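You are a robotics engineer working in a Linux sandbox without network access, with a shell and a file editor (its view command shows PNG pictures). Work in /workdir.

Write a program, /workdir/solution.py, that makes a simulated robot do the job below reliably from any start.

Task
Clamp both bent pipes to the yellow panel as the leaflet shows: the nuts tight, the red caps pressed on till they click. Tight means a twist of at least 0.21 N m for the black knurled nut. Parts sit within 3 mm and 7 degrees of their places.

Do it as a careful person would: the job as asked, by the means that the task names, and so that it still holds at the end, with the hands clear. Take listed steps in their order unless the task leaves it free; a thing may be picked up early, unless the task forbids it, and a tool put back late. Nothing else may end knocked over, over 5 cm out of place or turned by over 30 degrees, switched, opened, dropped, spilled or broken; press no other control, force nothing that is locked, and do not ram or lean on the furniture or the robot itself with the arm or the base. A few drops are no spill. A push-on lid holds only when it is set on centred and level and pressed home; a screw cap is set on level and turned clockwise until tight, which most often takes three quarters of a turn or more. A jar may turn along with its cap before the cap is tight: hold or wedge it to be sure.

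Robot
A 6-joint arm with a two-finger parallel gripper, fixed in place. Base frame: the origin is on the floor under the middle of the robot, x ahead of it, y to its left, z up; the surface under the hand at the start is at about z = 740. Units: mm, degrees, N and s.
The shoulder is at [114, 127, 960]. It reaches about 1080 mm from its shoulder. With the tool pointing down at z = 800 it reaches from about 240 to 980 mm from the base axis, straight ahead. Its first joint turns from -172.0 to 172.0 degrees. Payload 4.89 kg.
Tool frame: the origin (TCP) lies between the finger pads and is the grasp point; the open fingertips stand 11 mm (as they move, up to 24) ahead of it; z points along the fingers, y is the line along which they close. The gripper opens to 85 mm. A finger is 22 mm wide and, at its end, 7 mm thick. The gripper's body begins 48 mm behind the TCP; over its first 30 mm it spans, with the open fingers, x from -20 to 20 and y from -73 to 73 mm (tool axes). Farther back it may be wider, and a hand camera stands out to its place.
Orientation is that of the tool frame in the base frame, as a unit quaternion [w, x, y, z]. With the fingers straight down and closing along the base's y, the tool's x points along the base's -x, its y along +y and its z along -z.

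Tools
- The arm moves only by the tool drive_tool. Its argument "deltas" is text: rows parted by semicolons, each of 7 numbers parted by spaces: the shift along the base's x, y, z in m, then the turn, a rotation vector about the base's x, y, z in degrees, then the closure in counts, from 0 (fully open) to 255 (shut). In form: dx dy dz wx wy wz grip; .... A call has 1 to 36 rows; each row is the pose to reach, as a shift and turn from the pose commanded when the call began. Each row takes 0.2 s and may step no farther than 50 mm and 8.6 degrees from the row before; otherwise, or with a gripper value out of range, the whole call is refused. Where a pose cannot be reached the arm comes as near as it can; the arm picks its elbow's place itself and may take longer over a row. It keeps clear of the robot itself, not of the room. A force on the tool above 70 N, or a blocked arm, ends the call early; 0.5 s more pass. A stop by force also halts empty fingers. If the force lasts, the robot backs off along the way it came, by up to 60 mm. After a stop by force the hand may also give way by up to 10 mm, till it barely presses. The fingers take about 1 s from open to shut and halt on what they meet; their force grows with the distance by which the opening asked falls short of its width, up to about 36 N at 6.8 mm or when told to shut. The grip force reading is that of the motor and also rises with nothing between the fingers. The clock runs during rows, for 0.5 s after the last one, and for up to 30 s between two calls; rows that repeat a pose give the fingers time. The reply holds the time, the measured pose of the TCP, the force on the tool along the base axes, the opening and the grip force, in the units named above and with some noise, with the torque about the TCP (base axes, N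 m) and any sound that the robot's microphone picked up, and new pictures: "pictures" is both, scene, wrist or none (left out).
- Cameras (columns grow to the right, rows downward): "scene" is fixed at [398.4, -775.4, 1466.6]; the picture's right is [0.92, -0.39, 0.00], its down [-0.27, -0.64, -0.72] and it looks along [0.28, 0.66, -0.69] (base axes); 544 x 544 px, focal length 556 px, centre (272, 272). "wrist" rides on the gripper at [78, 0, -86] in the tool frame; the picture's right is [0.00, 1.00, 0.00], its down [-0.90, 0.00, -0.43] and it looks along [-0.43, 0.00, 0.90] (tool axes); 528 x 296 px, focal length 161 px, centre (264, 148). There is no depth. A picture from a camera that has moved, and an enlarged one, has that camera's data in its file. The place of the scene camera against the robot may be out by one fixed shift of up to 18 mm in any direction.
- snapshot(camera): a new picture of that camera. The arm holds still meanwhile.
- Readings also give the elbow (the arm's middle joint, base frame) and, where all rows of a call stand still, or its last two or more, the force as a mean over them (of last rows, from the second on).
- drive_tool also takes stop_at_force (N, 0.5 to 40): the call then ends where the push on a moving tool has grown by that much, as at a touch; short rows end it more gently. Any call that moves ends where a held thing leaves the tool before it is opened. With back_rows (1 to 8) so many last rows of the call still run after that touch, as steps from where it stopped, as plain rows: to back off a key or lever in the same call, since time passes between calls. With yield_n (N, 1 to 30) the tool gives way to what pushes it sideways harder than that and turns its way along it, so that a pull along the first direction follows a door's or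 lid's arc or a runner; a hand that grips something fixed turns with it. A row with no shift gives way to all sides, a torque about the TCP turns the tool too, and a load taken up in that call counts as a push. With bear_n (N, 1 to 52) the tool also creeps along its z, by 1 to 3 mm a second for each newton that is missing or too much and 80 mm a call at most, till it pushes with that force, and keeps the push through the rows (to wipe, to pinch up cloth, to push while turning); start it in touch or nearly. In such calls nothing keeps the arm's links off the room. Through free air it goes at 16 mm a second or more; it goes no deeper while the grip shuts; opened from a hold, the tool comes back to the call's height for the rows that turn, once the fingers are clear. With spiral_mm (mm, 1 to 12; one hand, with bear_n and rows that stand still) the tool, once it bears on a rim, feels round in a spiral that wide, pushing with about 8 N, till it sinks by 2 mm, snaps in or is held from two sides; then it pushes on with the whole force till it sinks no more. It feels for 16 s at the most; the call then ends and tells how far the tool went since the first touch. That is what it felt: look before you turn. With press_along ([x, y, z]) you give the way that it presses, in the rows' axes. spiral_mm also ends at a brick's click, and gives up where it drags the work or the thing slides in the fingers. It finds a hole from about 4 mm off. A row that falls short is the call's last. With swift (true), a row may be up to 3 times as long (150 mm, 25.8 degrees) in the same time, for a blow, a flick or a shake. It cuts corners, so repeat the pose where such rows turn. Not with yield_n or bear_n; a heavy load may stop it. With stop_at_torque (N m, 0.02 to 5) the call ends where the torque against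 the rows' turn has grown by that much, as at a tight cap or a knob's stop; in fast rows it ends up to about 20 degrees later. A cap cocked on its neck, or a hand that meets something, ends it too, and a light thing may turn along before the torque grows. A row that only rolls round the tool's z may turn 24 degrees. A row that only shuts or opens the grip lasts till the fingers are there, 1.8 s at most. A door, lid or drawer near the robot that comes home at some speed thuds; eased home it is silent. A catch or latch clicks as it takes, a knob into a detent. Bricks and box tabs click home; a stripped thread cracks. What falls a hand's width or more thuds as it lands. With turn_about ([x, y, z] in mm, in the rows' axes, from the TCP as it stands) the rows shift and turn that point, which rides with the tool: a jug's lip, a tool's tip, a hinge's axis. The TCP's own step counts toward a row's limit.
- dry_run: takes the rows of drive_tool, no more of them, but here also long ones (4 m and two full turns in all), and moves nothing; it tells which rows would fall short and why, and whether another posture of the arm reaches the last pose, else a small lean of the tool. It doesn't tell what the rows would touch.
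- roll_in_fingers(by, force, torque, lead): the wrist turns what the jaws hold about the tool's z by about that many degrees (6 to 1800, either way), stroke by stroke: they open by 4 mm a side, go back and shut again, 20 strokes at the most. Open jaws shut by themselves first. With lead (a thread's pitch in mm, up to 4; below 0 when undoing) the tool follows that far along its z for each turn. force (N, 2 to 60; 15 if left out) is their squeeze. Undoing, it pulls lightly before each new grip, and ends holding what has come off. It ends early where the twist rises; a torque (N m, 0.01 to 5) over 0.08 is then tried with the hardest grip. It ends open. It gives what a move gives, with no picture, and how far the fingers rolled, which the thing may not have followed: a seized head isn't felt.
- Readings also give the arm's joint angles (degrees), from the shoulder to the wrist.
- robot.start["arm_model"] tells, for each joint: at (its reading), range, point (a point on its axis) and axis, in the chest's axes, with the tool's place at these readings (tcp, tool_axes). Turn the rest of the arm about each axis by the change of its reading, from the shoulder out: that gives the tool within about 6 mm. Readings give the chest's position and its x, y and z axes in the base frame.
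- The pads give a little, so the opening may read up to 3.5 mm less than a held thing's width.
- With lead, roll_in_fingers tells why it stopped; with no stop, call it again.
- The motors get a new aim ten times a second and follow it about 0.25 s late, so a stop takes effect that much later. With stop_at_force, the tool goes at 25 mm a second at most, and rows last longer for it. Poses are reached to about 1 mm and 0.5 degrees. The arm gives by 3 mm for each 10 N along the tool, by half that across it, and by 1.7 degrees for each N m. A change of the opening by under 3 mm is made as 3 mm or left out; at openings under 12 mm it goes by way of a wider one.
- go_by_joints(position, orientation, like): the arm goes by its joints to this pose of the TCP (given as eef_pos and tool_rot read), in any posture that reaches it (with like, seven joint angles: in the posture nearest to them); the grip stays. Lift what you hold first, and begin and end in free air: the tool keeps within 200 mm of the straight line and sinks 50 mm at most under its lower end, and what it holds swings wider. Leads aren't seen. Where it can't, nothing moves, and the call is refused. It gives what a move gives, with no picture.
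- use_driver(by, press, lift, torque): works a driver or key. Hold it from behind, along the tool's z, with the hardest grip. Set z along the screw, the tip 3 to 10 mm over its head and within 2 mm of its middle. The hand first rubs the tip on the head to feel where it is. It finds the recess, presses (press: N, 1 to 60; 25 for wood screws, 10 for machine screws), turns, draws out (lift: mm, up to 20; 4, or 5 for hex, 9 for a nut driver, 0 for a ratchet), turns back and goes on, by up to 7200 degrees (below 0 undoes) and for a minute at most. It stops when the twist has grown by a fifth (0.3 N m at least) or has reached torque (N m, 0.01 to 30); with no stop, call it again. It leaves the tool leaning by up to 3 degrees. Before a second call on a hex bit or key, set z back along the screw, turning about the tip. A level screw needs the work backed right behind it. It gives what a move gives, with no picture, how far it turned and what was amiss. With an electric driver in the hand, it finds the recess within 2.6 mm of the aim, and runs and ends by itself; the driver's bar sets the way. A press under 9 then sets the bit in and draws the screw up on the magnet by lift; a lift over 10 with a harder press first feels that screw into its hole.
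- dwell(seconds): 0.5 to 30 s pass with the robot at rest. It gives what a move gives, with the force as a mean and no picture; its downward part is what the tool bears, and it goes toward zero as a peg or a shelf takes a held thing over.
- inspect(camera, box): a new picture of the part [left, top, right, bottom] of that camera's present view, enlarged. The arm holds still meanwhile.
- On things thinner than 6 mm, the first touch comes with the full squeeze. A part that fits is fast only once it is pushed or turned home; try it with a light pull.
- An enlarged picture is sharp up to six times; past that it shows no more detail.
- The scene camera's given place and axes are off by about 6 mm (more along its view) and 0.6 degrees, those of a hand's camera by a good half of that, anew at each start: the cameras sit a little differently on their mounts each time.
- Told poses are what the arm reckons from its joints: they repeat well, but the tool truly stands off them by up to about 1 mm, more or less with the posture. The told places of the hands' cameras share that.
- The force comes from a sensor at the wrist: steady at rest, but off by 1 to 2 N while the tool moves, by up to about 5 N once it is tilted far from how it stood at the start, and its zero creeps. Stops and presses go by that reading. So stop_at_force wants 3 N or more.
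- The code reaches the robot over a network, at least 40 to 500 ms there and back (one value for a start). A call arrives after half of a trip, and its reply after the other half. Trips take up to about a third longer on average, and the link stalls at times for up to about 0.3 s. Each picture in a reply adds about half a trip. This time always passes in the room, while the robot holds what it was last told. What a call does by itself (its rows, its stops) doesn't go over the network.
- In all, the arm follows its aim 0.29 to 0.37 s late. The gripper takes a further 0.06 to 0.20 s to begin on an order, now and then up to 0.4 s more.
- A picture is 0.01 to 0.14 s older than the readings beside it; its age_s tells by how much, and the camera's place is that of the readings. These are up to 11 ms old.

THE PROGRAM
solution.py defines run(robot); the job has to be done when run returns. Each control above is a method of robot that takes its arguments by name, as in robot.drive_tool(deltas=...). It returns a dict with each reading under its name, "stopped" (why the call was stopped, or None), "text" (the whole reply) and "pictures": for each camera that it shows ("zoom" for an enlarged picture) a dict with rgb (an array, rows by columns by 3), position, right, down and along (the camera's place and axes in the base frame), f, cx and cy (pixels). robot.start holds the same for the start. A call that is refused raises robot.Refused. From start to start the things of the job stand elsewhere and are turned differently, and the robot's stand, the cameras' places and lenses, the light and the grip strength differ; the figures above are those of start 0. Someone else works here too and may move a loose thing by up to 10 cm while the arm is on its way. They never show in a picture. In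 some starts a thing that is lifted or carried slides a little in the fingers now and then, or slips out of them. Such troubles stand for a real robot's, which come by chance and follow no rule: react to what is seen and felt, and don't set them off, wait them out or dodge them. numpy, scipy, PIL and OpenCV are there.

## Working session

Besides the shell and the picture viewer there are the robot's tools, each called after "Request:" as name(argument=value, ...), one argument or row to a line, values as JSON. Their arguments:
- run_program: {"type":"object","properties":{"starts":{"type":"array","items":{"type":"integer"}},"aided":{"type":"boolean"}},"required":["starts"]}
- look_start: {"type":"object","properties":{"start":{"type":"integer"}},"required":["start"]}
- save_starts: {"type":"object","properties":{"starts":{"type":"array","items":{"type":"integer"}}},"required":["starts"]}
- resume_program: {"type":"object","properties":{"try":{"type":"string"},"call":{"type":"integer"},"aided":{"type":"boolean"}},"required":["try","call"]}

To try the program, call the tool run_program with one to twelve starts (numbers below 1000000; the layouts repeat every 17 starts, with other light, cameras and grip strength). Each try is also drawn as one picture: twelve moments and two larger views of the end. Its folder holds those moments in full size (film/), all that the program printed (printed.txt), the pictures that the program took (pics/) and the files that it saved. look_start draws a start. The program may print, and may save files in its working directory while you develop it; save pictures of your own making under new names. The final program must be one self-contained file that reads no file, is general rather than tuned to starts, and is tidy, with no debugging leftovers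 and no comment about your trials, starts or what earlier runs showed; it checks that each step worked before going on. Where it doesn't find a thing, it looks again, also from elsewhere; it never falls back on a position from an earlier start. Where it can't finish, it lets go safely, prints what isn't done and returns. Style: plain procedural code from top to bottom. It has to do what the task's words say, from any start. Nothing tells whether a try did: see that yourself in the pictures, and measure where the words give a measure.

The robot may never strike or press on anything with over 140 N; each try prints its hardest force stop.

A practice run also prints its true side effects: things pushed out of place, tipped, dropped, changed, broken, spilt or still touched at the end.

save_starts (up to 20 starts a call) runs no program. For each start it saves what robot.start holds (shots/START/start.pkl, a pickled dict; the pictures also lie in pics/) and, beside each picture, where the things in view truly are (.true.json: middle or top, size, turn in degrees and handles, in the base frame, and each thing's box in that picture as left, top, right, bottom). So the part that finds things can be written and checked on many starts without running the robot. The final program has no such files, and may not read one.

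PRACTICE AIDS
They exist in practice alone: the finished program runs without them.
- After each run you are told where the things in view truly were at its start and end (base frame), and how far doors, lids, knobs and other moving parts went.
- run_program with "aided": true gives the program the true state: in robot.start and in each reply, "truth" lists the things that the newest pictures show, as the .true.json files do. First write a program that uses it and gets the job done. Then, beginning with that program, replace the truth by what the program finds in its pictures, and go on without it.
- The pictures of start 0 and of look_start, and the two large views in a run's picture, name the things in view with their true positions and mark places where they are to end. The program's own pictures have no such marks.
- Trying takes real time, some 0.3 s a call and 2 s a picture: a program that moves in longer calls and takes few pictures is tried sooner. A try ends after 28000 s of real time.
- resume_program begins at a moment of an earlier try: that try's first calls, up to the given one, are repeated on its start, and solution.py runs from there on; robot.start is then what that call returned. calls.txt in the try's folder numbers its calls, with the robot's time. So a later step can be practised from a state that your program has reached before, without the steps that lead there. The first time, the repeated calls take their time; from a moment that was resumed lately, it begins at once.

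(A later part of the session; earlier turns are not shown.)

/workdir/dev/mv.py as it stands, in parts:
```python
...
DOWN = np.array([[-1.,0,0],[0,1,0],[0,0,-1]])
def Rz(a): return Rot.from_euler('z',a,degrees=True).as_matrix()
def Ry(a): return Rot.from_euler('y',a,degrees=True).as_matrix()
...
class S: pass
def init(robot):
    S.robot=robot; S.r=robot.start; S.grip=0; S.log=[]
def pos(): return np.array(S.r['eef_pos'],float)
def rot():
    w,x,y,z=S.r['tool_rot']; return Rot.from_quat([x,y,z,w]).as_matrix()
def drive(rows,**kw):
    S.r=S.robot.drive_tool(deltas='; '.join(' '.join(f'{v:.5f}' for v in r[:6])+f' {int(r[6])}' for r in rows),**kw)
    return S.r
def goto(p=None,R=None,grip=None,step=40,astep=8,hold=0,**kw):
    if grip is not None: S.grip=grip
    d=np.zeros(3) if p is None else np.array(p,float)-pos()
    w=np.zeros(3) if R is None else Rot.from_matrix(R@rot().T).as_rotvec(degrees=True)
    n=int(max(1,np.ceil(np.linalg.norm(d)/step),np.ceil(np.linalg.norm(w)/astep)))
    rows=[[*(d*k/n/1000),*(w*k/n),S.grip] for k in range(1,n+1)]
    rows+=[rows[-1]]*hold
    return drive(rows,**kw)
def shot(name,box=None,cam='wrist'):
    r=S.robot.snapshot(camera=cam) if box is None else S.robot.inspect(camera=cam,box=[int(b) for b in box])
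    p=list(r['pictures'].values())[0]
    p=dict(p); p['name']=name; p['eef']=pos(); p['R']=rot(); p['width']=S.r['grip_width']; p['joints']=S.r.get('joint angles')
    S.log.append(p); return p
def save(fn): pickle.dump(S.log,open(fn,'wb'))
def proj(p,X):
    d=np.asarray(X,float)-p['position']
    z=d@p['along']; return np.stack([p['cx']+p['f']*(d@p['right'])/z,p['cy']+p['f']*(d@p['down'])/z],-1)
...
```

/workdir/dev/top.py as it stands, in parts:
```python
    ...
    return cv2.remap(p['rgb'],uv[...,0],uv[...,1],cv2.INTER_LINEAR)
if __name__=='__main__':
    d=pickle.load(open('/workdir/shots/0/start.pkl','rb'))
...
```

View /workdir/pics/t.png

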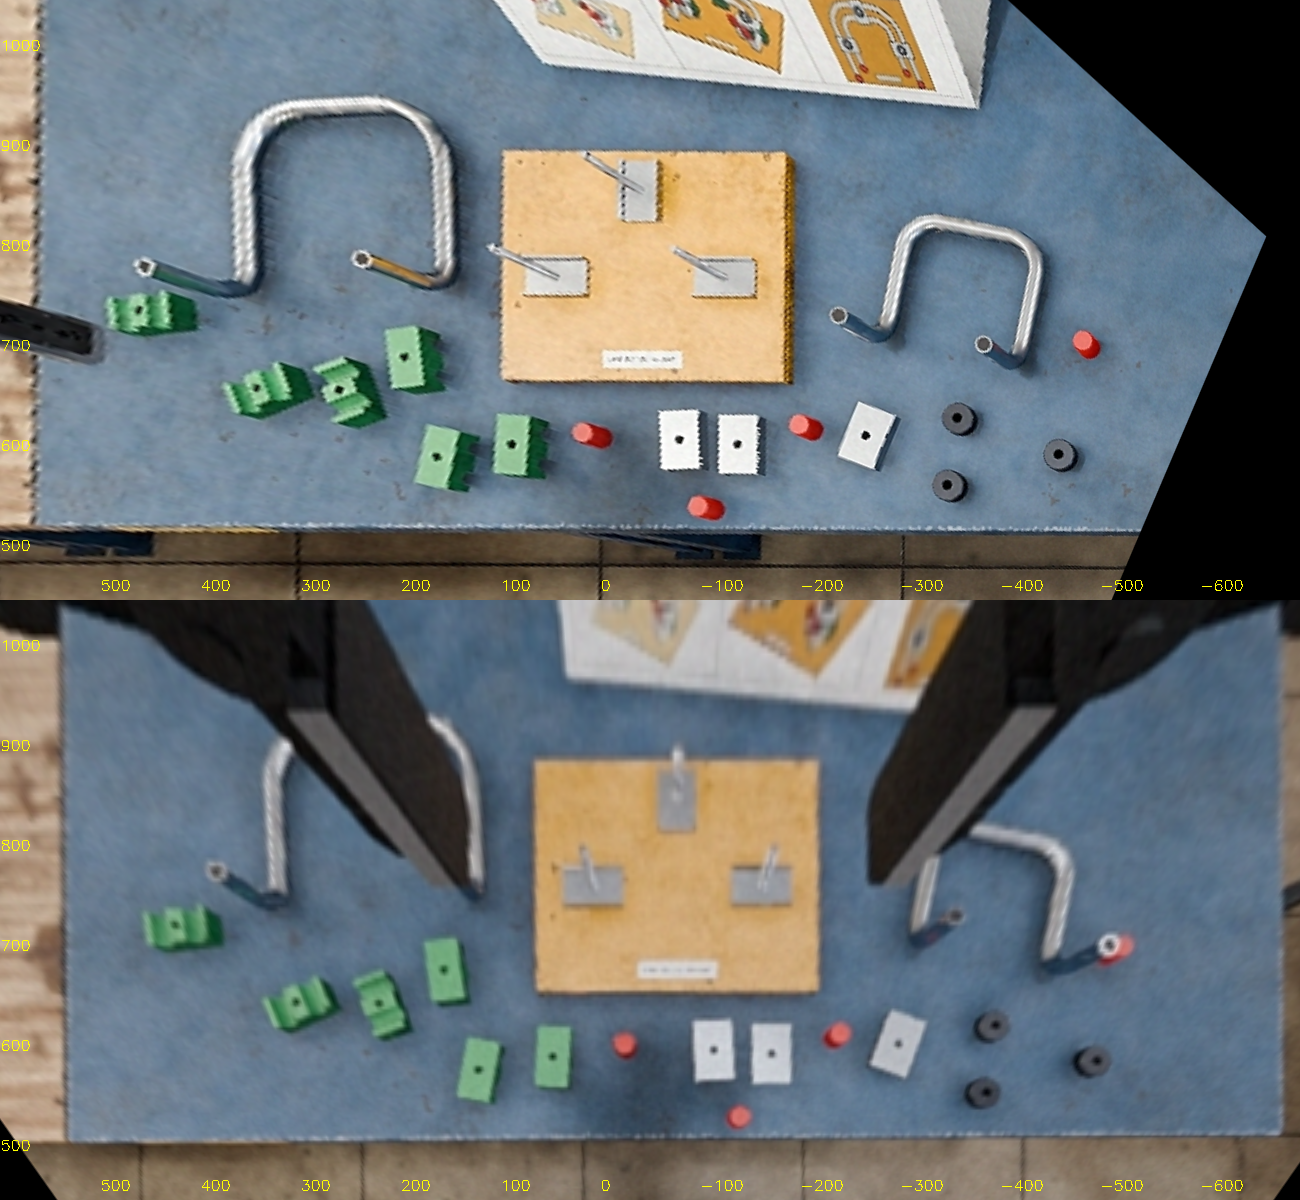

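```bash
cd /workdir; cat > solution.py <<'EOF'
import sys; sys.path.insert(0,'/workdir/dev')
from mv import *
def zoom_at(name,X,w):
    f=shot(name+'_full') if not S.log or np.linalg.norm(S.log[-1]['eef']-pos())>0.5 or np.abs(S.log[-1]['R']-rot()).max()>0.01 else S.full
    S.full=f
    u,v=proj(f,X); h=w*296/528
    l=np.clip(u-w/2,0,528-w); t=np.clip(v-h/2,0,296-h)
    return shot(name,[l,t,l+w,t+h])
def run(robot):
    init(robot)
    for k,(p,yaw) in enumerate([((760,-75,900),0),((740,-75,900),90),((740,-75,900),-90),((690,-75,860),0)]):
        r=goto(p,Rz(yaw)@DOWN,hold=1); print(r['text'])
        zoom_at(f'panel{k}',(770,-75,760),264)
        for j,X in enumerate([(758,10,775),(758,-160,775),(845,-75,775)]):
            zoom_at(f'stud{k}_{j}',X,100)
    for name,X in [('low',(640,280,750)),('up',(588,48,750)),('plate',(594,-113,745)),('cap',(600,-20,750)),('nut',(617,-385,745))]:
        for k,(d,yaw) in enumerate([((40,0,95),0),((0,-20,95),-90)]):
            r=goto(np.add(X,d),Rz(yaw)@DOWN,hold=1); print(r['eef_pos'],np.add(X,d))
            zoom_at(f'{name}{k}',X,110)
    for name,X in [('small',(760,-390,750)),('big',(830,240,750))]:
        for k,(d,yaw) in enumerate([((20,0,170),0),((-20,0,170),-60)]):
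            r=goto(np.add(X,d),Rz(yaw)@DOWN,hold=1); print(r['eef_pos'],np.add(X,d))
            zoom_at(f'{name}{k}',X,264)
    save('e1.pkl')
EOF
```

```text
(no output)
```

Request:
run_program(
  starts=[0],
)

```text
start 0: the program ran to its end; ended at 63 s after 66 calls; force stops 0; side effects: none; picture: runs/004_start0/film.png
truly, at the start (base frame, mm): 
truly, at the end (base frame, mm): 
t: 2.3
eef_pos: [759.7, -75.6, 900.0]
tool_rot: [-0.001, 0.0, 1.0, 0.0]
ft_force: [0.0, -0.3, -0.6]
ft_torque: [0.04, -0.02, 0.01]
grip_width: 85.0
grasp_force: 0.1
joint angles: [-17.1, 34.0, 0.0, 81.7, 115.7, 90.0, -17.2]
elbow: [289.1, -63.0, 1311.9]
joints allow a turn about the tool's z of: [190.0, -150.0]
chest position: [0.2, 0.0, 959.9]
chest axes: [[1.0, 0.0, 0.0], [0.0, 1.0, 0.0], [0.0, 0.0, 1.0]]
t: 6.0
eef_pos: [740.3, -74.7, 900.2]
tool_rot: [-0.001, 0.707, -0.707, -0.001]
ft_force: [0.9, 0.0, 0.0]
ft_torque: [0.02, 0.12, 0.0]
grip_width: 85.0
grasp_force: 0.1
joint angles: [-17.6, 31.6, 0.0, 85.6, 117.2, 89.9, -107.6]
elbow: [274.9, -61.0, 1321.9]
joints allow a turn about the tool's z of: [280.0, -60.0]
chest position: [0.2, 0.0, 959.9]
chest axes: [[1.0, 0.0, 0.0], [0.0, 1.0, 0.0], [0.0, 0.0, 1.0]]
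t: 11.9
eef_pos: [740.0, -75.0, 899.8]
tool_rot: [0.001, 0.706, 0.708, 0.001]
ft_force: [0.6, 0.3, -0.5]
ft_torque: [-0.04, 0.08, 0.01]
grip_width: 85.0
grasp_force: 0.1
joint angles: [-17.6, 31.6, 0.0, 85.8, 117.5, 90.0, 72.3]
elbow: [274.2, -61.1, 1321.9]
joints allow a turn about the tool's z of: [100.0, -240.0]
chest position: [0.2, 0.0, 959.9]
chest axes: [[1.0, 0.0, 0.0], [0.0, 1.0, 0.0], [0.0, 0.0, 1.0]]
t: 15.6
eef_pos: [690.1, -75.7, 860.3]
tool_rot: [0.0, 0.003, 1.0, -0.004]
ft_force: [0.1, -0.3, -0.7]
ft_torque: [0.05, 0.0, 0.01]
grip_width: 85.0
grasp_force: 0.0
joint angles: [-18.9, 28.6, 0.0, 97.5, 126.3, 90.4, -18.5]
elbow: [255.2, -59.1, 1333.2]
joints allow a turn about the tool's z of: [190.0, -150.0]
chest position: [0.2, 0.0, 959.9]
chest axes: [[1.0, 0.0, 0.0], [0.0, 1.0, 0.0], [0.0, 0.0, 1.0]]
[679.2, 281.0, 844.7] [680 280 845]
[640.5, 259.0, 845.0] [640 260 845]
[627.6, 48.9, 844.9] [628  48 845]
[588.8, 27.3, 844.9] [588  28 845]
[633.6, -113.2, 840.2] [ 634 -113  840]
[593.8, -132.5, 840.1] [ 594 -133  840]
[640.6, -20.1, 844.9] [640 -20 845]
[600.3, -40.0, 844.8] [600 -40 845]
[656.5, -385.6, 840.2] [ 657 -385  840]
[617.0, -404.0, 840.0] [ 617 -405  840]
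[780.2, -390.2, 920.0] [ 780 -390  920]
[740.0, -390.0, 920.6] [ 740 -390  920]
[849.4, 240.2, 919.5] [850 240 920]
[810.1, 239.5, 920.2] [810 240 920]
```

```bash
cd /workdir; ls . runs/004_start0; cat > dev/mont.py <<'EOF'
import sys,pickle,cv2,numpy as np
def mont(ims,out,cols=3,names=None,scale=1):
    h=max(i.shape[0] for i in ims); w=max(i.shape[1] for i in ims)
    rows=(len(ims)+cols-1)//cols
    W=np.zeros((rows*h,cols*w,3),np.uint8)
    for k,i in enumerate(ims):
        i=np.ascontiguousarray(i).copy()
        if i.ndim==2: i=np.dstack([i]*3)
        if names: cv2.putText(i,str(names[k]),(3,14),0,.5,(255,255,0),1)
        W[k//cols*h:k//cols*h+i.shape[0],k%cols*w:k%cols*w+i.shape[1]]=i
    if scale!=1: W=cv2.resize(W,None,fx=scale,fy=scale,interpolation=cv2.INTER_AREA if scale<1 else cv2.INTER_CUBIC)
    cv2.imwrite(out,W[...,::-1])
if __name__=='__main__':
    import re
    L=[p for p in pickle.load(open(sys.argv[1],'rb')) if re.fullmatch(sys.argv[2],p['name'])]
    mont([p['rgb'] for p in L],'/workdir/pics/t.png',int(sys.argv[3]) if len(sys.argv)>3 else 3,[p['name'] for p in L],float(sys.argv[4]) if len(sys.argv)>4 else 1)
EOF
f=$(find . -name e1.pkl); echo $f; python3 dev/mont.py $f '(panel\d|stud\d_\d)' 4
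```

```text
.:
dev
pics
runs
shots
solution.py
start0

runs/004_start0:
calls.txt
e1.pkl
film
film.png
pics
printed.txt
solution.py
./runs/004_start0/e1.pkl
```

View /workdir/pics/t.png

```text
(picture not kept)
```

```bash
cd /workdir; python3 dev/mont.py runs/004_start0/e1.pkl '(low|up|plate|cap|nut|small|big)\d' 4
```

```text
(no output)
```

View /workdir/pics/t.png

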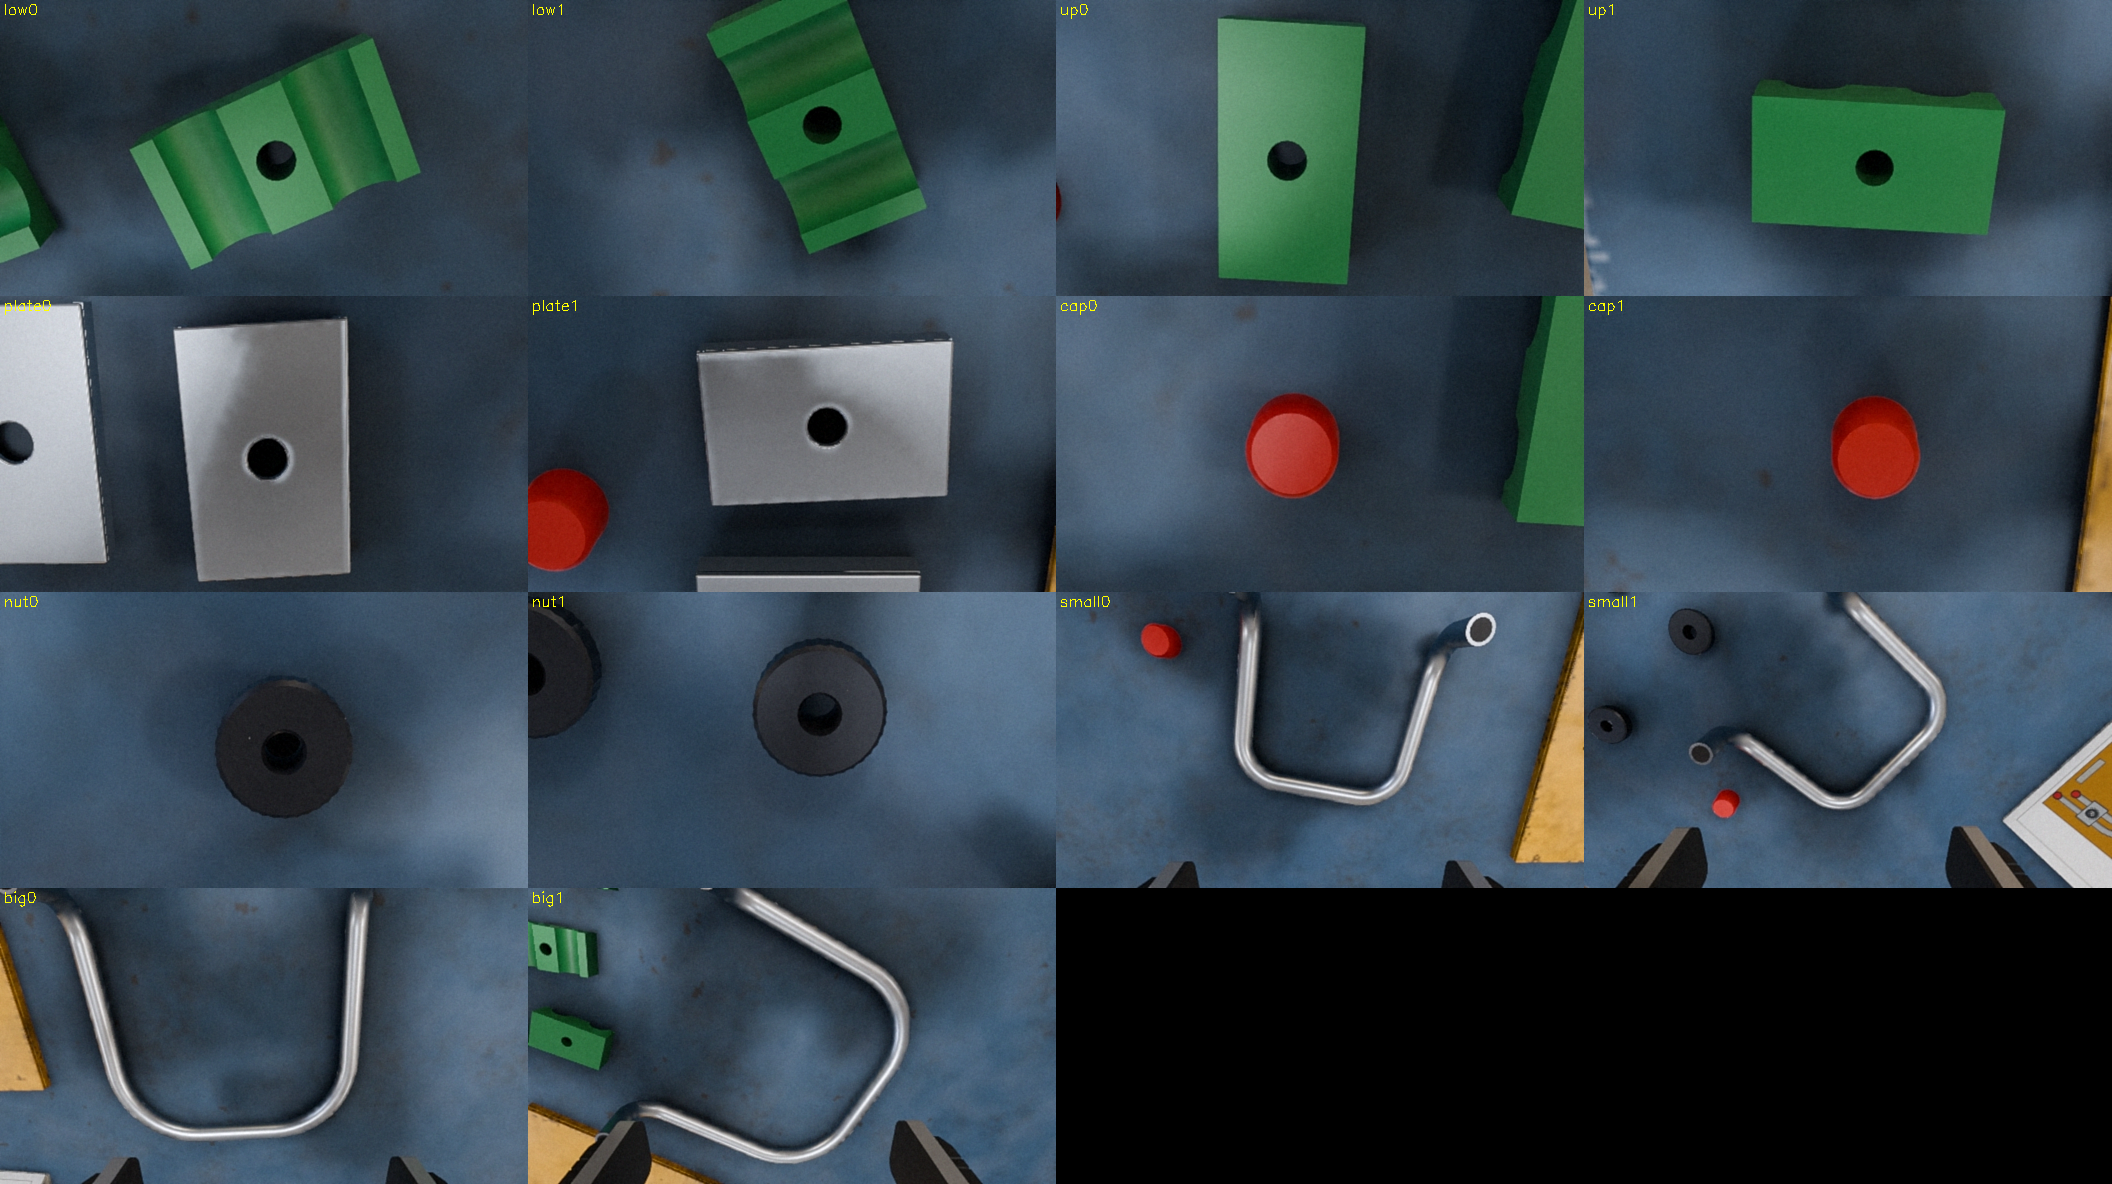

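```bash
cd /workdir; cp runs/004_start0/e1.pkl dev/; cat > dev/fit.py <<'EOF'
import sys; sys.path.insert(0,'/workdir/dev')
from mv import *
import cv2
from scipy.optimize import least_squares
from scipy.ndimage import map_coordinates
from mont import mont
def corrected(p,c):
    A=np.stack([p['right'],p['down'],p['along']],1)
    U,_,V=np.linalg.svd(A); A=U@V
    B=A@Rot.from_rotvec(c[3:6],degrees=True).as_matrix()
    q=dict(p); q['position']=p['position']+A@c[:3]; q['right'],q['down'],q['along']=B.T
    return q
def seg(a,b,n,m=0.08):
    a=np.array(a,float); b=np.array(b,float); t=np.linspace(m,1-m,n)[:,None]
    return np.hstack([a+(b-a)*t,np.tile((b-a)/np.linalg.norm(b-a),(n,1))])
def rect(L,W,z,n=12):
    c=[(L/2,W/2,z),(-L/2,W/2,z),(-L/2,-W/2,z),(L/2,-W/2,z)]
    return np.vstack([seg(c[i],c[(i+1)%4],n) for i in range(4)])
def circ(r,z,n=24,x=0,y=0,a0=0,a1=360):
    a=np.radians(np.linspace(a0,a1,n,endpoint=False))
    return np.stack([x+r*np.cos(a),y+r*np.sin(a),0*a+z,-np.sin(a),np.cos(a),0*a],1)
def place(E,x,y,z,yaw):
    R=Rz(yaw); return np.hstack([E[:,:3]@R.T+[x,y,z],E[:,3:]@R.T])
def search(p,E,reach):
    if 'g' not in p['cache']: p['cache']['g']=cv2.GaussianBlur(p['rgb'].astype(np.float32),(0,0),0.8)
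    im=p['cache']['g']
    uv=proj(p,E[:,:3]); t=proj(p,E[:,:3]+0.1*E[:,3:])-uv; t/=np.linalg.norm(t,axis=1,keepdims=True)
    n=np.stack([t[:,1],-t[:,0]],1)
    sc=p['f']/np.median((E[:,:3]-p['position'])@p['along']); r=max(2.,reach*sc)
    s=np.arange(-r-1,r+1.01,.5)
    prof=0
    for k in (-1.5,0,1.5):
        P=(uv[:,None]+s[None,:,None]*n[:,None]+k*t[:,None]-.5).astype(np.float32)
        prof=prof+cv2.remap(im,P[...,0],P[...,1],cv2.INTER_CUBIC,borderMode=cv2.BORDER_REPLICATE)/3
    g=np.linalg.norm(prof[:,2:]-prof[:,:-2],axis=2); s=s[1:-1]
    k=np.argmax((g*np.exp(-.5*(s/r)**2))[:,1:-1],1)+1; i=np.arange(len(k))
    a,b,c=g[i,k-1],g[i,k],g[i,k+1]
    off=s[k]+.5*np.clip((a-c)/(2*np.minimum(a-2*b+c,-1e-6)),-1,1)
    ok=(b>5)&(uv[:,0]>3)&(uv[:,0]<im.shape[1]-3)&(uv[:,1]>3)&(uv[:,1]<im.shape[0]-3)&(b>=a)&(b>=c)
    return uv+off[:,None]*n,n,ok,sc
def fit(par,free,views,reaches=(4,2,1,.6),prior={},verbose=True):
    """views: list of (pic, fn(par,cam)->edges)"""
    par=dict(par)
    for p,_ in views: p.setdefault('cache',{})
    cal=lambda q:np.array([q.get(k,0.) for k in ('c0','c1','c2','c3','c4','c5')])
    for reach in reaches:
        obs=[]
        for p,fn in views:
            c=corrected(p,cal(par)); obs.append(search(c,fn(par,c),reach))
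        def res(x,split=False):
            q=dict(par); q.update(zip(free,x)); out=[]
            for (p,fn),(tg,n,ok,sc) in zip(views,obs):
                c=corrected(p,cal(q)); out.append((((proj(c,fn(q,c)[:,:3])-tg)*n).sum(1)/sc)[ok])
            if split: return out
            return np.concatenate(out+[[ (q[k]-m)/s*.2 for k,(m,s) in prior.items()]])
        x0=np.array([par.get(k,0.) for k in free])
        sol=least_squares(lambda d:res(x0+d),0*x0,loss='cauchy',f_scale=reach*.3,diff_step=None,max_nfev=15)
        rs=res(x0+sol.x,True); par.update(zip(free,x0+sol.x))
    if verbose:
        print({k:round(float(par[k]),2) for k in free})
        print([(p['name'],len(r),round(float(np.median(abs(r))),2)) for (p,_),r in zip(views,rs) if len(r)])
    return par
def draw(par,views,out='/workdir/pics/t.png',cols=3,scale=1):
    ims=[]
    for p,fn in views:
        c=corrected(p,np.array([par.get(k,0.) for k in ('c0','c1','c2','c3','c4','c5')]))
        im=p['rgb'].copy()
        for u,v in proj(c,fn(par,c)[:,:3]):
            if abs(u)<2000 and abs(v)<2000: cv2.circle(im,(int((u-.5)*16),int((v-.5)*16)),14,(255,0,255),-1,cv2.LINE_AA,4)
        ims.append(im)
    mont(ims,out,cols,[p['name'] for p,_ in views],scale)
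def load(fn): return {p['name']:p for p in pickle.load(open(fn,'rb'))}
def tri(obs,c=np.zeros(6)):
    A=np.zeros((3,3)); b=np.zeros(3)
    for p,uv in obs:
        p=corrected(p,c); d=p['along']+((uv[0]-p['cx'])*p['right']+(uv[1]-p['cy'])*p['down'])/p['f']; d/=np.linalg.norm(d)
        M=np.eye(3)-np.outer(d,d); A+=M; b+=M@p['position']
    return np.linalg.solve(A,b)
EOF
cat > dev/a1.py <<'EOF'
from fit import *
D=load('/workdir/dev/e1.pkl')
print(tri([(D['stud0_0'],(823-528,163)),(D['stud1_0'],(794-528,489-296)),(D['stud2_0'],(791-528,739-592))]))
print(tri([(D['stud0_1'],(1271-1056,165)),(D['stud1_1'],(1318-1056,406-296)),(D['stud2_1'],(1322-1056,799-592))]))
print(tri([(D['stud0_2'],(1839-1584,194)),(D['stud1_2'],(1806-1584,462-296)),(D['stud2_2'],(1888-1584,775-592)),(D['stud3_2'],(1841-1584,1129-888))]))
par=dict(x=768,y=-76,z=750,a=0,L=228,W=280)
pan=lambda q,c:place(rect(q['L'],q['W'],0,40),q['x'],q['y'],q['z'],q['a'])
views=[(D[f'panel{k}_full'],pan) for k in range(3)]+[(D[f'panel{k}'],pan) for k in range(4)]
C=['c0','c1','c2','c3','c4','c5']; pr={k:(0,3 if k<'c3' else .5) for k in C}
par=fit(par,['x','y','z','a','L','W'],views,(10,6))
par=fit(par,['x','y','z','a','L','W']+C,views,(6,4,2,1,1),pr)
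draw(par,views)
pickle.dump(par,open('/workdir/dev/p1.pkl','wb'))
EOF
cd dev; python3 a1.py
```

```text
[755.82589416  10.8064165  791.77788252]
[ 756.59393959 -166.7378559   791.88083733]
[845.33942119 -77.478805   797.9646011 ]
{'x': 770.38, 'y': -77.66, 'z': 735.98, 'a': 0.39, 'L': 240.71, 'W': 295.56}
[('panel0_full', 132, 0.39), ('panel1_full', 138, 0.25), ('panel2_full', 153, 0.16), ('panel0', 109, 0.32), ('panel1', 103, 0.28), ('panel2', 104, 0.09), ('panel3', 76, 3.1)]
{'x': 768.09, 'y': -77.49, 'z': 726.19, 'a': 0.05, 'L': 220.96, 'W': 271.0, 'c0': 1.26, 'c1': -6.2, 'c2': 30.37, 'c3': 0.22, 'c4': -0.27, 'c5': 0.2}
[('panel0_full', 137, 0.17), ('panel1_full', 135, 0.14), ('panel2_full', 147, 0.11), ('panel0', 98, 0.06), ('panel1', 99, 0.07), ('panel2', 94, 0.1), ('panel3', 78, 0.06)]
```

View /workdir/pics/t.png

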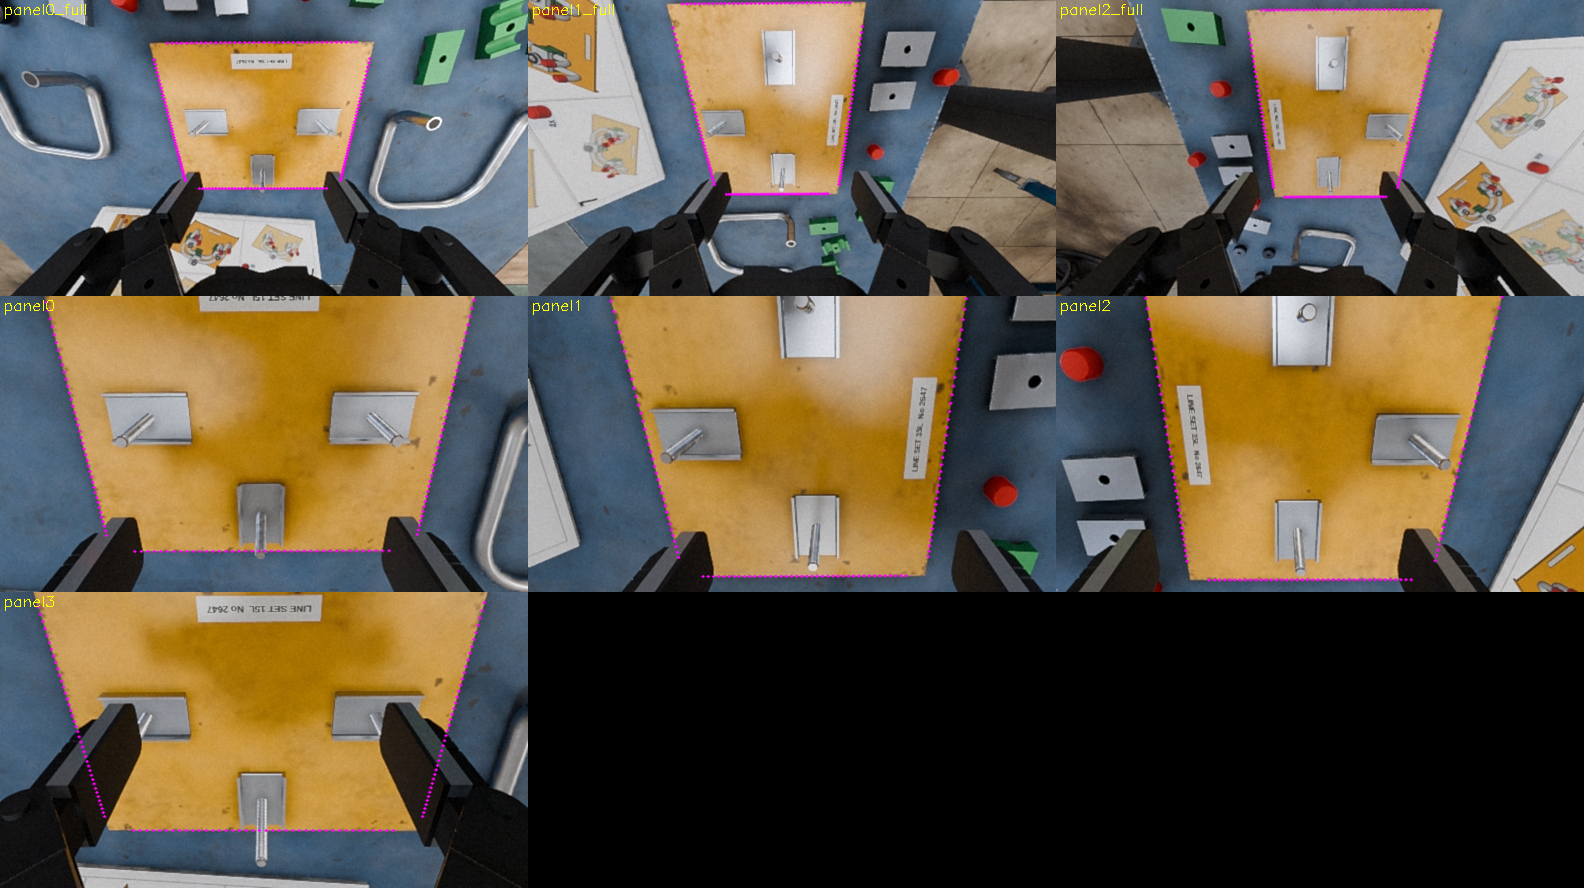

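```bash
cd /workdir; df -h . | tail -1; cat > solution.py <<'EOF'
import sys,time; sys.path.insert(0,'/workdir/dev')
from mv import *
def short(r): return {k:r[k] for k in ('t','eef_pos','tool_rot','ft_force','grip_width','grasp_force','stopped')}
def run(robot):
    t0=time.time()
    init(robot)
    C=np.array([768,-77,750.])
    k=0
    for yaw,tilt,off,h in [(0,0,-40,200),(0,0,0,330),(0,25,0,260),(0,-15,-90,220),(90,0,-30,220),(90,25,0,300),(-90,0,-30,220),(-90,25,0,300),(-45,0,-30,220),(45,0,-30,220)]:
        R=Rz(yaw)@Ry(tilt)@DOWN
        cam=C+Rz(yaw)@np.array([off,0,h])
        p=cam-R@np.array([77,0,-87])
        r=goto(p,R,hold=2); print(np.round(p,1),short(r))
        shot(f'cal{k}'); k+=1
        if k<3:
            S.r=robot.dwell(seconds=1); print(short(S.r))
    r=goto((720,-77,860),DOWN,hold=2); print(short(r))
    for g in (0,40,80,120,160,200,230,255):
        r=goto(grip=g); print(g,short(r)); shot(f'fing{g}',(132,148,396,296))
    r=goto((720,-77,790),hold=2); print(short(r))
    r=goto((720,-77,750),stop_at_force=4); print(r['text'])
    S.r=robot.dwell(seconds=1); print(short(S.r))
    r=drive([[0,0,-.001,0,0,0,255]]*3); print(short(r))
    r=drive([[0,0,-.001,0,0,0,255]]*3); print(short(r))
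    r=drive([[0,0,.02,0,0,0,255]]*3); print(short(r))
    for g in (150,0):
        r=goto((720,-77,790),grip=g,hold=5); print(short(r))
        r=goto((720,-77,750),stop_at_force=4); print(g,short(r))
        r=drive([[0,0,-.001,0,0,0,g]]*3); print(short(r))
        r=drive([[0,0,-.001,0,0,0,g]]*3); print(short(r))
        r=drive([[0,0,.02,0,0,0,g]]*3); print(short(r))
    r=goto((720,-77,860),grip=255,hold=3)
    r=goto((570,-230,860))
    r=goto((570,-230,780),hold=2); print(short(r))
    r=goto((570,-230,740),stop_at_force=4); print(short(r))
    r=drive([[0,0,-.001,0,0,0,255]]*3); print(short(r))
    r=drive([[0,0,-.001,0,0,0,255]]*3); print(short(r))
    r=drive([[0,0,.04,0,0,0,255]]*3); print(short(r))
    save('e2.pkl'); print(time.time()-t0)
EOF
```

```text
/dev/vda        252G  1.5G   80G   2% /
```

Request:
run_program(
  starts=[0],
)

```text
start 0: the program ran to its end; ended at 75 s after 62 calls; force stops 0; side effects: none; picture: runs/005_start0/film.png
truly, at the start (base frame, mm): 
truly, at the end (base frame, mm): 
5.0], 'tool_rot': [0.001, 0.003, 1.0, 0.0], 'ft_force': [0.2, -0.3, 2.4], 'grip_width': 34.6, 'grasp_force': 0.3, 'stopped': None}
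{'t': 54.6, 'eef_pos': [720.1, -76.8, 774.9], 'tool_rot': [0.001, 0.003, 1.0, 0.0], 'ft_force': [-0.2, 0.5, 4.4], 'grip_width': 34.6, 'grasp_force': 0.2, 'stopped': None}
{'t': 55.9, 'eef_pos': [720.2, -76.9, 792.9], 'tool_rot': [0.001, 0.003, 1.0, 0.0], 'ft_force': [0.1, 0.1, -1.0], 'grip_width': 34.6, 'grasp_force': 0.0, 'stopped': None}
{'t': 57.8, 'eef_pos': [720.0, -76.7, 790.0], 'tool_rot': [0.001, 0.003, 1.0, 0.0], 'ft_force': [0.2, -0.4, -0.6], 'grip_width': 85.0, 'grasp_force': 0.1, 'stopped': None}
0 {'t': 59.9, 'eef_pos': [720.3, -77.1, 762.6], 'tool_rot': [0.001, 0.003, 1.0, 0.0], 'ft_force': [0.2, -0.6, 0.8], 'grip_width': 85.0, 'grasp_force': 0.3, 'stopped': "stopped in row 2: the force on the tool changed by as much as was asked; the commanded pose now lies on the row's line, as far along as the tool got"}
{'t': 61.2, 'eef_pos': [720.3, -77.1, 762.6], 'tool_rot': [0.001, 0.003, 1.0, 0.0], 'ft_force': [0.2, -0.2, 2.4], 'grip_width': 85.0, 'grasp_force': 0.5, 'stopped': None}
{'t': 62.5, 'eef_pos': [720.3, -77.1, 762.6], 'tool_rot': [0.001, 0.003, 1.0, 0.0], 'ft_force': [-0.3, 0.3, 4.5], 'grip_width': 85.0, 'grasp_force': 0.6, 'stopped': None}
{'t': 63.8, 'eef_pos': [719.7, -76.9, 781.0], 'tool_rot': [0.001, 0.003, 1.0, 0.0], 'ft_force': [0.1, -0.3, -0.5], 'grip_width': 85.0, 'grasp_force': 0.1, 'stopped': None}
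{'t': 68.9, 'eef_pos': [570.3, -230.0, 779.9], 'tool_rot': [0.0, 0.003, 1.0, 0.001], 'ft_force': [0.4, -0.2, 0.1], 'grip_width': 0.0, 'grasp_force': 29.4, 'stopped': None}
{'t': 70.6, 'eef_pos': [569.5, -229.7, 763.9], 'tool_rot': [0.0, 0.003, 1.0, 0.001], 'ft_force': [0.8, 0.2, 0.6], 'grip_width': 0.0, 'grasp_force': 28.9, 'stopped': "stopped in row 1: the force on the tool changed by as much as was asked; the commanded pose now lies on the row's line, as far along as the tool got"}
{'t': 72.1, 'eef_pos': [570.2, -229.9, 763.8], 'tool_rot': [0.0, 0.003, 1.0, 0.001], 'ft_force': [0.4, 0.5, 2.0], 'grip_width': 0.0, 'grasp_force': 29.0, 'stopped': None}
{'t': 73.4, 'eef_pos': [570.2, -229.9, 763.8], 'tool_rot': [0.0, 0.003, 1.0, 0.001], 'ft_force': [-0.9, 1.1, 4.4], 'grip_width': 0.0, 'grasp_force': 28.8, 'stopped': None}
{'t': 74.7, 'eef_pos': [570.1, -229.8, 801.6], 'tool_rot': [0.0, 0.003, 1.0, 0.001], 'ft_force': [0.6, 0.3, 0.1], 'grip_width': 0.0, 'grasp_force': 28.4, 'stopped': None}
43.881988763809204
```

```bash
cd /workdir; cp runs/005_start0/e2.pkl dev/; sed -e "s/'//g" -e 's/stopped in row.*//' runs/005_start0/printed.txt | head -48 | cut -c1-190; python3 dev/mont.py dev/e2.pkl '(cal|fing)\d+' 5 0.7
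```

```text
[805. -77. 863.] {t: 2.9, eef_pos: [805.4, -77.7, 862.9], tool_rot: [0.0, 0.0, 1.0, 0.0], ft_force: [0.5, 0.3, -0.2], grip_width: 85.0, grasp_force: 0.1, stopped: None}
{t: 4.5, eef_pos: [805.2, -77.8, 862.9], tool_rot: [0.0, 0.0, 1.0, 0.0], ft_force: [0.2, 0.0, -0.5], grip_width: 85.0, grasp_force: 0.1, stopped: None}
[845. -77. 993.] {t: 6.4, eef_pos: [844.6, -76.6, 993.5], tool_rot: [0.0, 0.0, 1.0, 0.0], ft_force: [0.2, -0.4, -0.7], grip_width: 85.0, grasp_force: 0.1, stopped: None}
{t: 8.0, eef_pos: [844.6, -76.7, 993.4], tool_rot: [0.0, 0.0, 1.0, 0.0], ft_force: [0.3, -0.5, -0.7], grip_width: 85.0, grasp_force: 0.0, stopped: None}
[801.  -77.  898.6] {t: 9.9, eef_pos: [801.5, -76.8, 898.5], tool_rot: [-0.215, 0.0, 0.977, -0.001], ft_force: [0.1, -0.1, -1.0], grip_width: 85.0, grasp_force: 0.0, stopped: None}
[774.9 -77.  905.9] {t: 12.1, eef_pos: [774.7, -77.2, 905.7], tool_rot: [0.131, 0.001, 0.991, 0.001], ft_force: [0.4, -0.8, -0.4], grip_width: 85.0, grasp_force: 0.0, stopped: None}
[768. -30. 883.] {t: 15.7, eef_pos: [768.2, -30.1, 882.8], tool_rot: [0.001, 0.708, -0.706, 0.001], ft_force: [0.3, -0.2, -1.1], grip_width: 85.0, grasp_force: 0.0, stopped: None}
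[768.  -44.  938.6] {t: 17.7, eef_pos: [767.7, -44.0, 939.4], tool_rot: [0.153, 0.691, -0.69, 0.154], ft_force: [0.9, 0.5, 0.3], grip_width: 85.0, grasp_force: 0.1, stopped: None}
[ 768. -124.  883.] {t: 20.5, eef_pos: [767.7, -74.3, 916.6], tool_rot: [0.127, 0.971, -0.16, 0.127], ft_force: [0.4, -0.4, 1.0], grip_width: 85.0, grasp_force: 0.1, stopped: None}
[ 768.  -110.   938.6] {t: 21.5, eef_pos: [768.0, -73.1, 916.7], tool_rot: [0.127, 0.971, -0.16, 0.127], ft_force: [0.3, -0.7, 0.7], grip_width: 85.0, grasp_force: 0.0, stopped: None}
[ 801.2 -110.2  883. ] {t: 22.5, eef_pos: [768.0, -73.1, 916.7], tool_rot: [0.126, 0.971, -0.16, 0.127], ft_force: [0.2, -0.5, 0.8], grip_width: 85.0, grasp_force: 0.0, stopped: None}
[801.2 -43.8 883. ] {t: 26.6, eef_pos: [801.4, -43.5, 883.1], tool_rot: [0.002, -0.386, 0.923, 0.002], ft_force: [0.2, -0.7, 0.0], grip_width: 85.0, grasp_force: 0.0, stopped: None}
{t: 29.1, eef_pos: [719.9, -76.5, 859.8], tool_rot: [0.001, 0.004, 1.0, 0.0], ft_force: [1.4, -0.2, -1.1], grip_width: 85.0, grasp_force: 0.1, stopped: None}
0 {t: 29.9, eef_pos: [720.0, -76.5, 859.8], tool_rot: [0.001, 0.003, 1.0, 0.0], ft_force: [0.8, -0.2, -0.9], grip_width: 85.0, grasp_force: 0.1, stopped: None}
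40 {t: 31.3, eef_pos: [720.0, -76.5, 859.8], tool_rot: [0.001, 0.003, 1.0, 0.0], ft_force: [1.3, 0.0, -0.8], grip_width: 72.4, grasp_force: 0.1, stopped: None}
80 {t: 32.7, eef_pos: [720.0, -76.5, 859.8], tool_rot: [0.001, 0.003, 1.0, 0.0], ft_force: [1.1, -0.1, -1.1], grip_width: 58.4, grasp_force: 0.0, stopped: None}
120 {t: 34.3, eef_pos: [720.0, -76.6, 859.8], tool_rot: [0.001, 0.003, 1.0, 0.0], ft_force: [0.9, 0.2, -1.0], grip_width: 45.1, grasp_force: 0.0, stopped: None}
160 {t: 35.7, eef_pos: [720.0, -76.5, 859.8], tool_rot: [0.001, 0.003, 1.0, 0.0], ft_force: [1.1, 0.4, -0.7], grip_width: 31.1, grasp_force: 0.1, stopped: None}
200 {t: 37.1, eef_pos: [720.0, -76.5, 859.8], tool_rot: [0.001, 0.003, 1.0, 0.0], ft_force: [0.9, 0.2, -1.0], grip_width: 18.5, grasp_force: 0.1, stopped: None}
230 {t: 38.5, eef_pos: [720.0, -76.6, 859.8], tool_rot: [0.001, 0.003, 1.0, 0.0], ft_force: [1.1, 0.2, -0.6], grip_width: 8.8, grasp_force: 0.1, stopped: None}
255 {t: 39.6, eef_pos: [720.0, -76.6, 859.8], tool_rot: [0.001, 0.003, 1.0, 0.0], ft_force: [0.9, 0.1, -0.9], grip_width: 0.0, grasp_force: 29.0, stopped: None}
{t: 41.2, eef_pos: [720.5, -77.5, 790.0], tool_rot: [0.001, 0.003, 1.0, 0.0], ft_force: [0.4, -0.2, -0.2], grip_width: 0.0, grasp_force: 28.7, stopped: None}
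t: 42.9
eef_pos: [720.4, -77.7, 775.8]
tool_rot: [0.001, 0.003, 1.0, 0.0]
ft_force: [0.5, 0.0, 0.6]
ft_torque: [-0.02, -0.01, 0.0]
grip_width: 0.0
grasp_force: 29.2
joint angles: [-18.3, 39.2, 0.0, 94.7, 134.0, 90.0, -18.0]
elbow: [317.1, -78.2, 1290.1]
joints allow a turn about the tools z of: [190.0, -150.0]
chest position: [0.2, 0.0, 959.9]
chest axes: [[1.0, 0.0, 0.0], [0.0, 1.0, 0.0], [0.0, 0.0, 1.0]]

{t: 44.4, eef_pos: [720.4, -77.7, 775.8], tool_rot: [0.001, 0.003, 1.0, 0.0], ft_force: [0.3, 0.0, -0.5], grip_width: 0.0, grasp_force: 29.1, stopped: None}
{t: 45.7, eef_pos: [720.4, -77.7, 775.8], tool_rot: [0.001, 0.003, 1.0, 0.0], ft_force: [-0.1, 0.2, 2.2], grip_width: 0.0, grasp_force: 29.2, stopped: None}
{t: 47.0, eef_pos: [720.4, -77.7, 775.8], tool_rot: [0.001, 0.003, 1.0, 0.0], ft_force: [-0.4, 0.2, 4.5], grip_width: 0.0, grasp_force: 28.8, stopped: None}
{t: 48.3, eef_pos: [720.0, -77.4, 793.7], tool_rot: [0.001, 0.003, 1.0, 0.0], ft_force: [0.2, 0.4, -0.9], grip_width: 0.0, grasp_force: 29.4, stopped: None}
{t: 50.2, eef_pos: [720.4, -76.7, 789.7], tool_rot: [0.001, 0.003, 1.0, 0.0], ft_force: [0.5, 0.2, -0.4], grip_width: 34.6, grasp_force: 0.0, stopped: None}
150 {t: 52.0, eef_pos: [720.1, -76.8, 775.0], tool_rot: [0.001, 0.003, 1.0, 0.0], ft_force: [0.5, 0.1, 0.3], grip_width: 34.6, grasp_force: 0.1, stopped: "
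{t: 53.2, eef_pos: [720.1, -76.8, 775.0], tool_rot: [0.001, 0.003, 1.0, 0.0], ft_force: [0.2, -0.3, 2.4], grip_width: 34.6, grasp_force: 0.3, stopped: None}
{t: 54.6, eef_pos: [720.1, -76.8, 774.9], tool_rot: [0.001, 0.003, 1.0, 0.0], ft_force: [-0.2, 0.5, 4.4], grip_width: 34.6, grasp_force: 0.2, stopped: None}
{t: 55.9, eef_pos: [720.2, -76.9, 792.9], tool_rot: [0.001, 0.003, 1.0, 0.0], ft_force: [0.1, 0.1, -1.0], grip_width: 34.6, grasp_force: 0.0, stopped: None}
{t: 57.8, eef_pos: [720.0, -76.7, 790.0], tool_rot: [0.001, 0.003, 1.0, 0.0], ft_force: [0.2, -0.4, -0.6], grip_width: 85.0, grasp_force: 0.1, stopped: None}
0 {t: 59.9, eef_pos: [720.3, -77.1, 762.6], tool_rot: [0.001, 0.003, 1.0, 0.0], ft_force: [0.2, -0.6, 0.8], grip_width: 85.0, grasp_force: 0.3, stopped: "
{t: 61.2, eef_pos: [720.3, -77.1, 762.6], tool_rot: [0.001, 0.003, 1.0, 0.0], ft_force: [0.2, -0.2, 2.4], grip_width: 85.0, grasp_force: 0.5, stopped: None}
{t: 62.5, eef_pos: [720.3, -77.1, 762.6], tool_rot: [0.001, 0.003, 1.0, 0.0], ft_force: [-0.3, 0.3, 4.5], grip_width: 85.0, grasp_force: 0.6, stopped: None}
```

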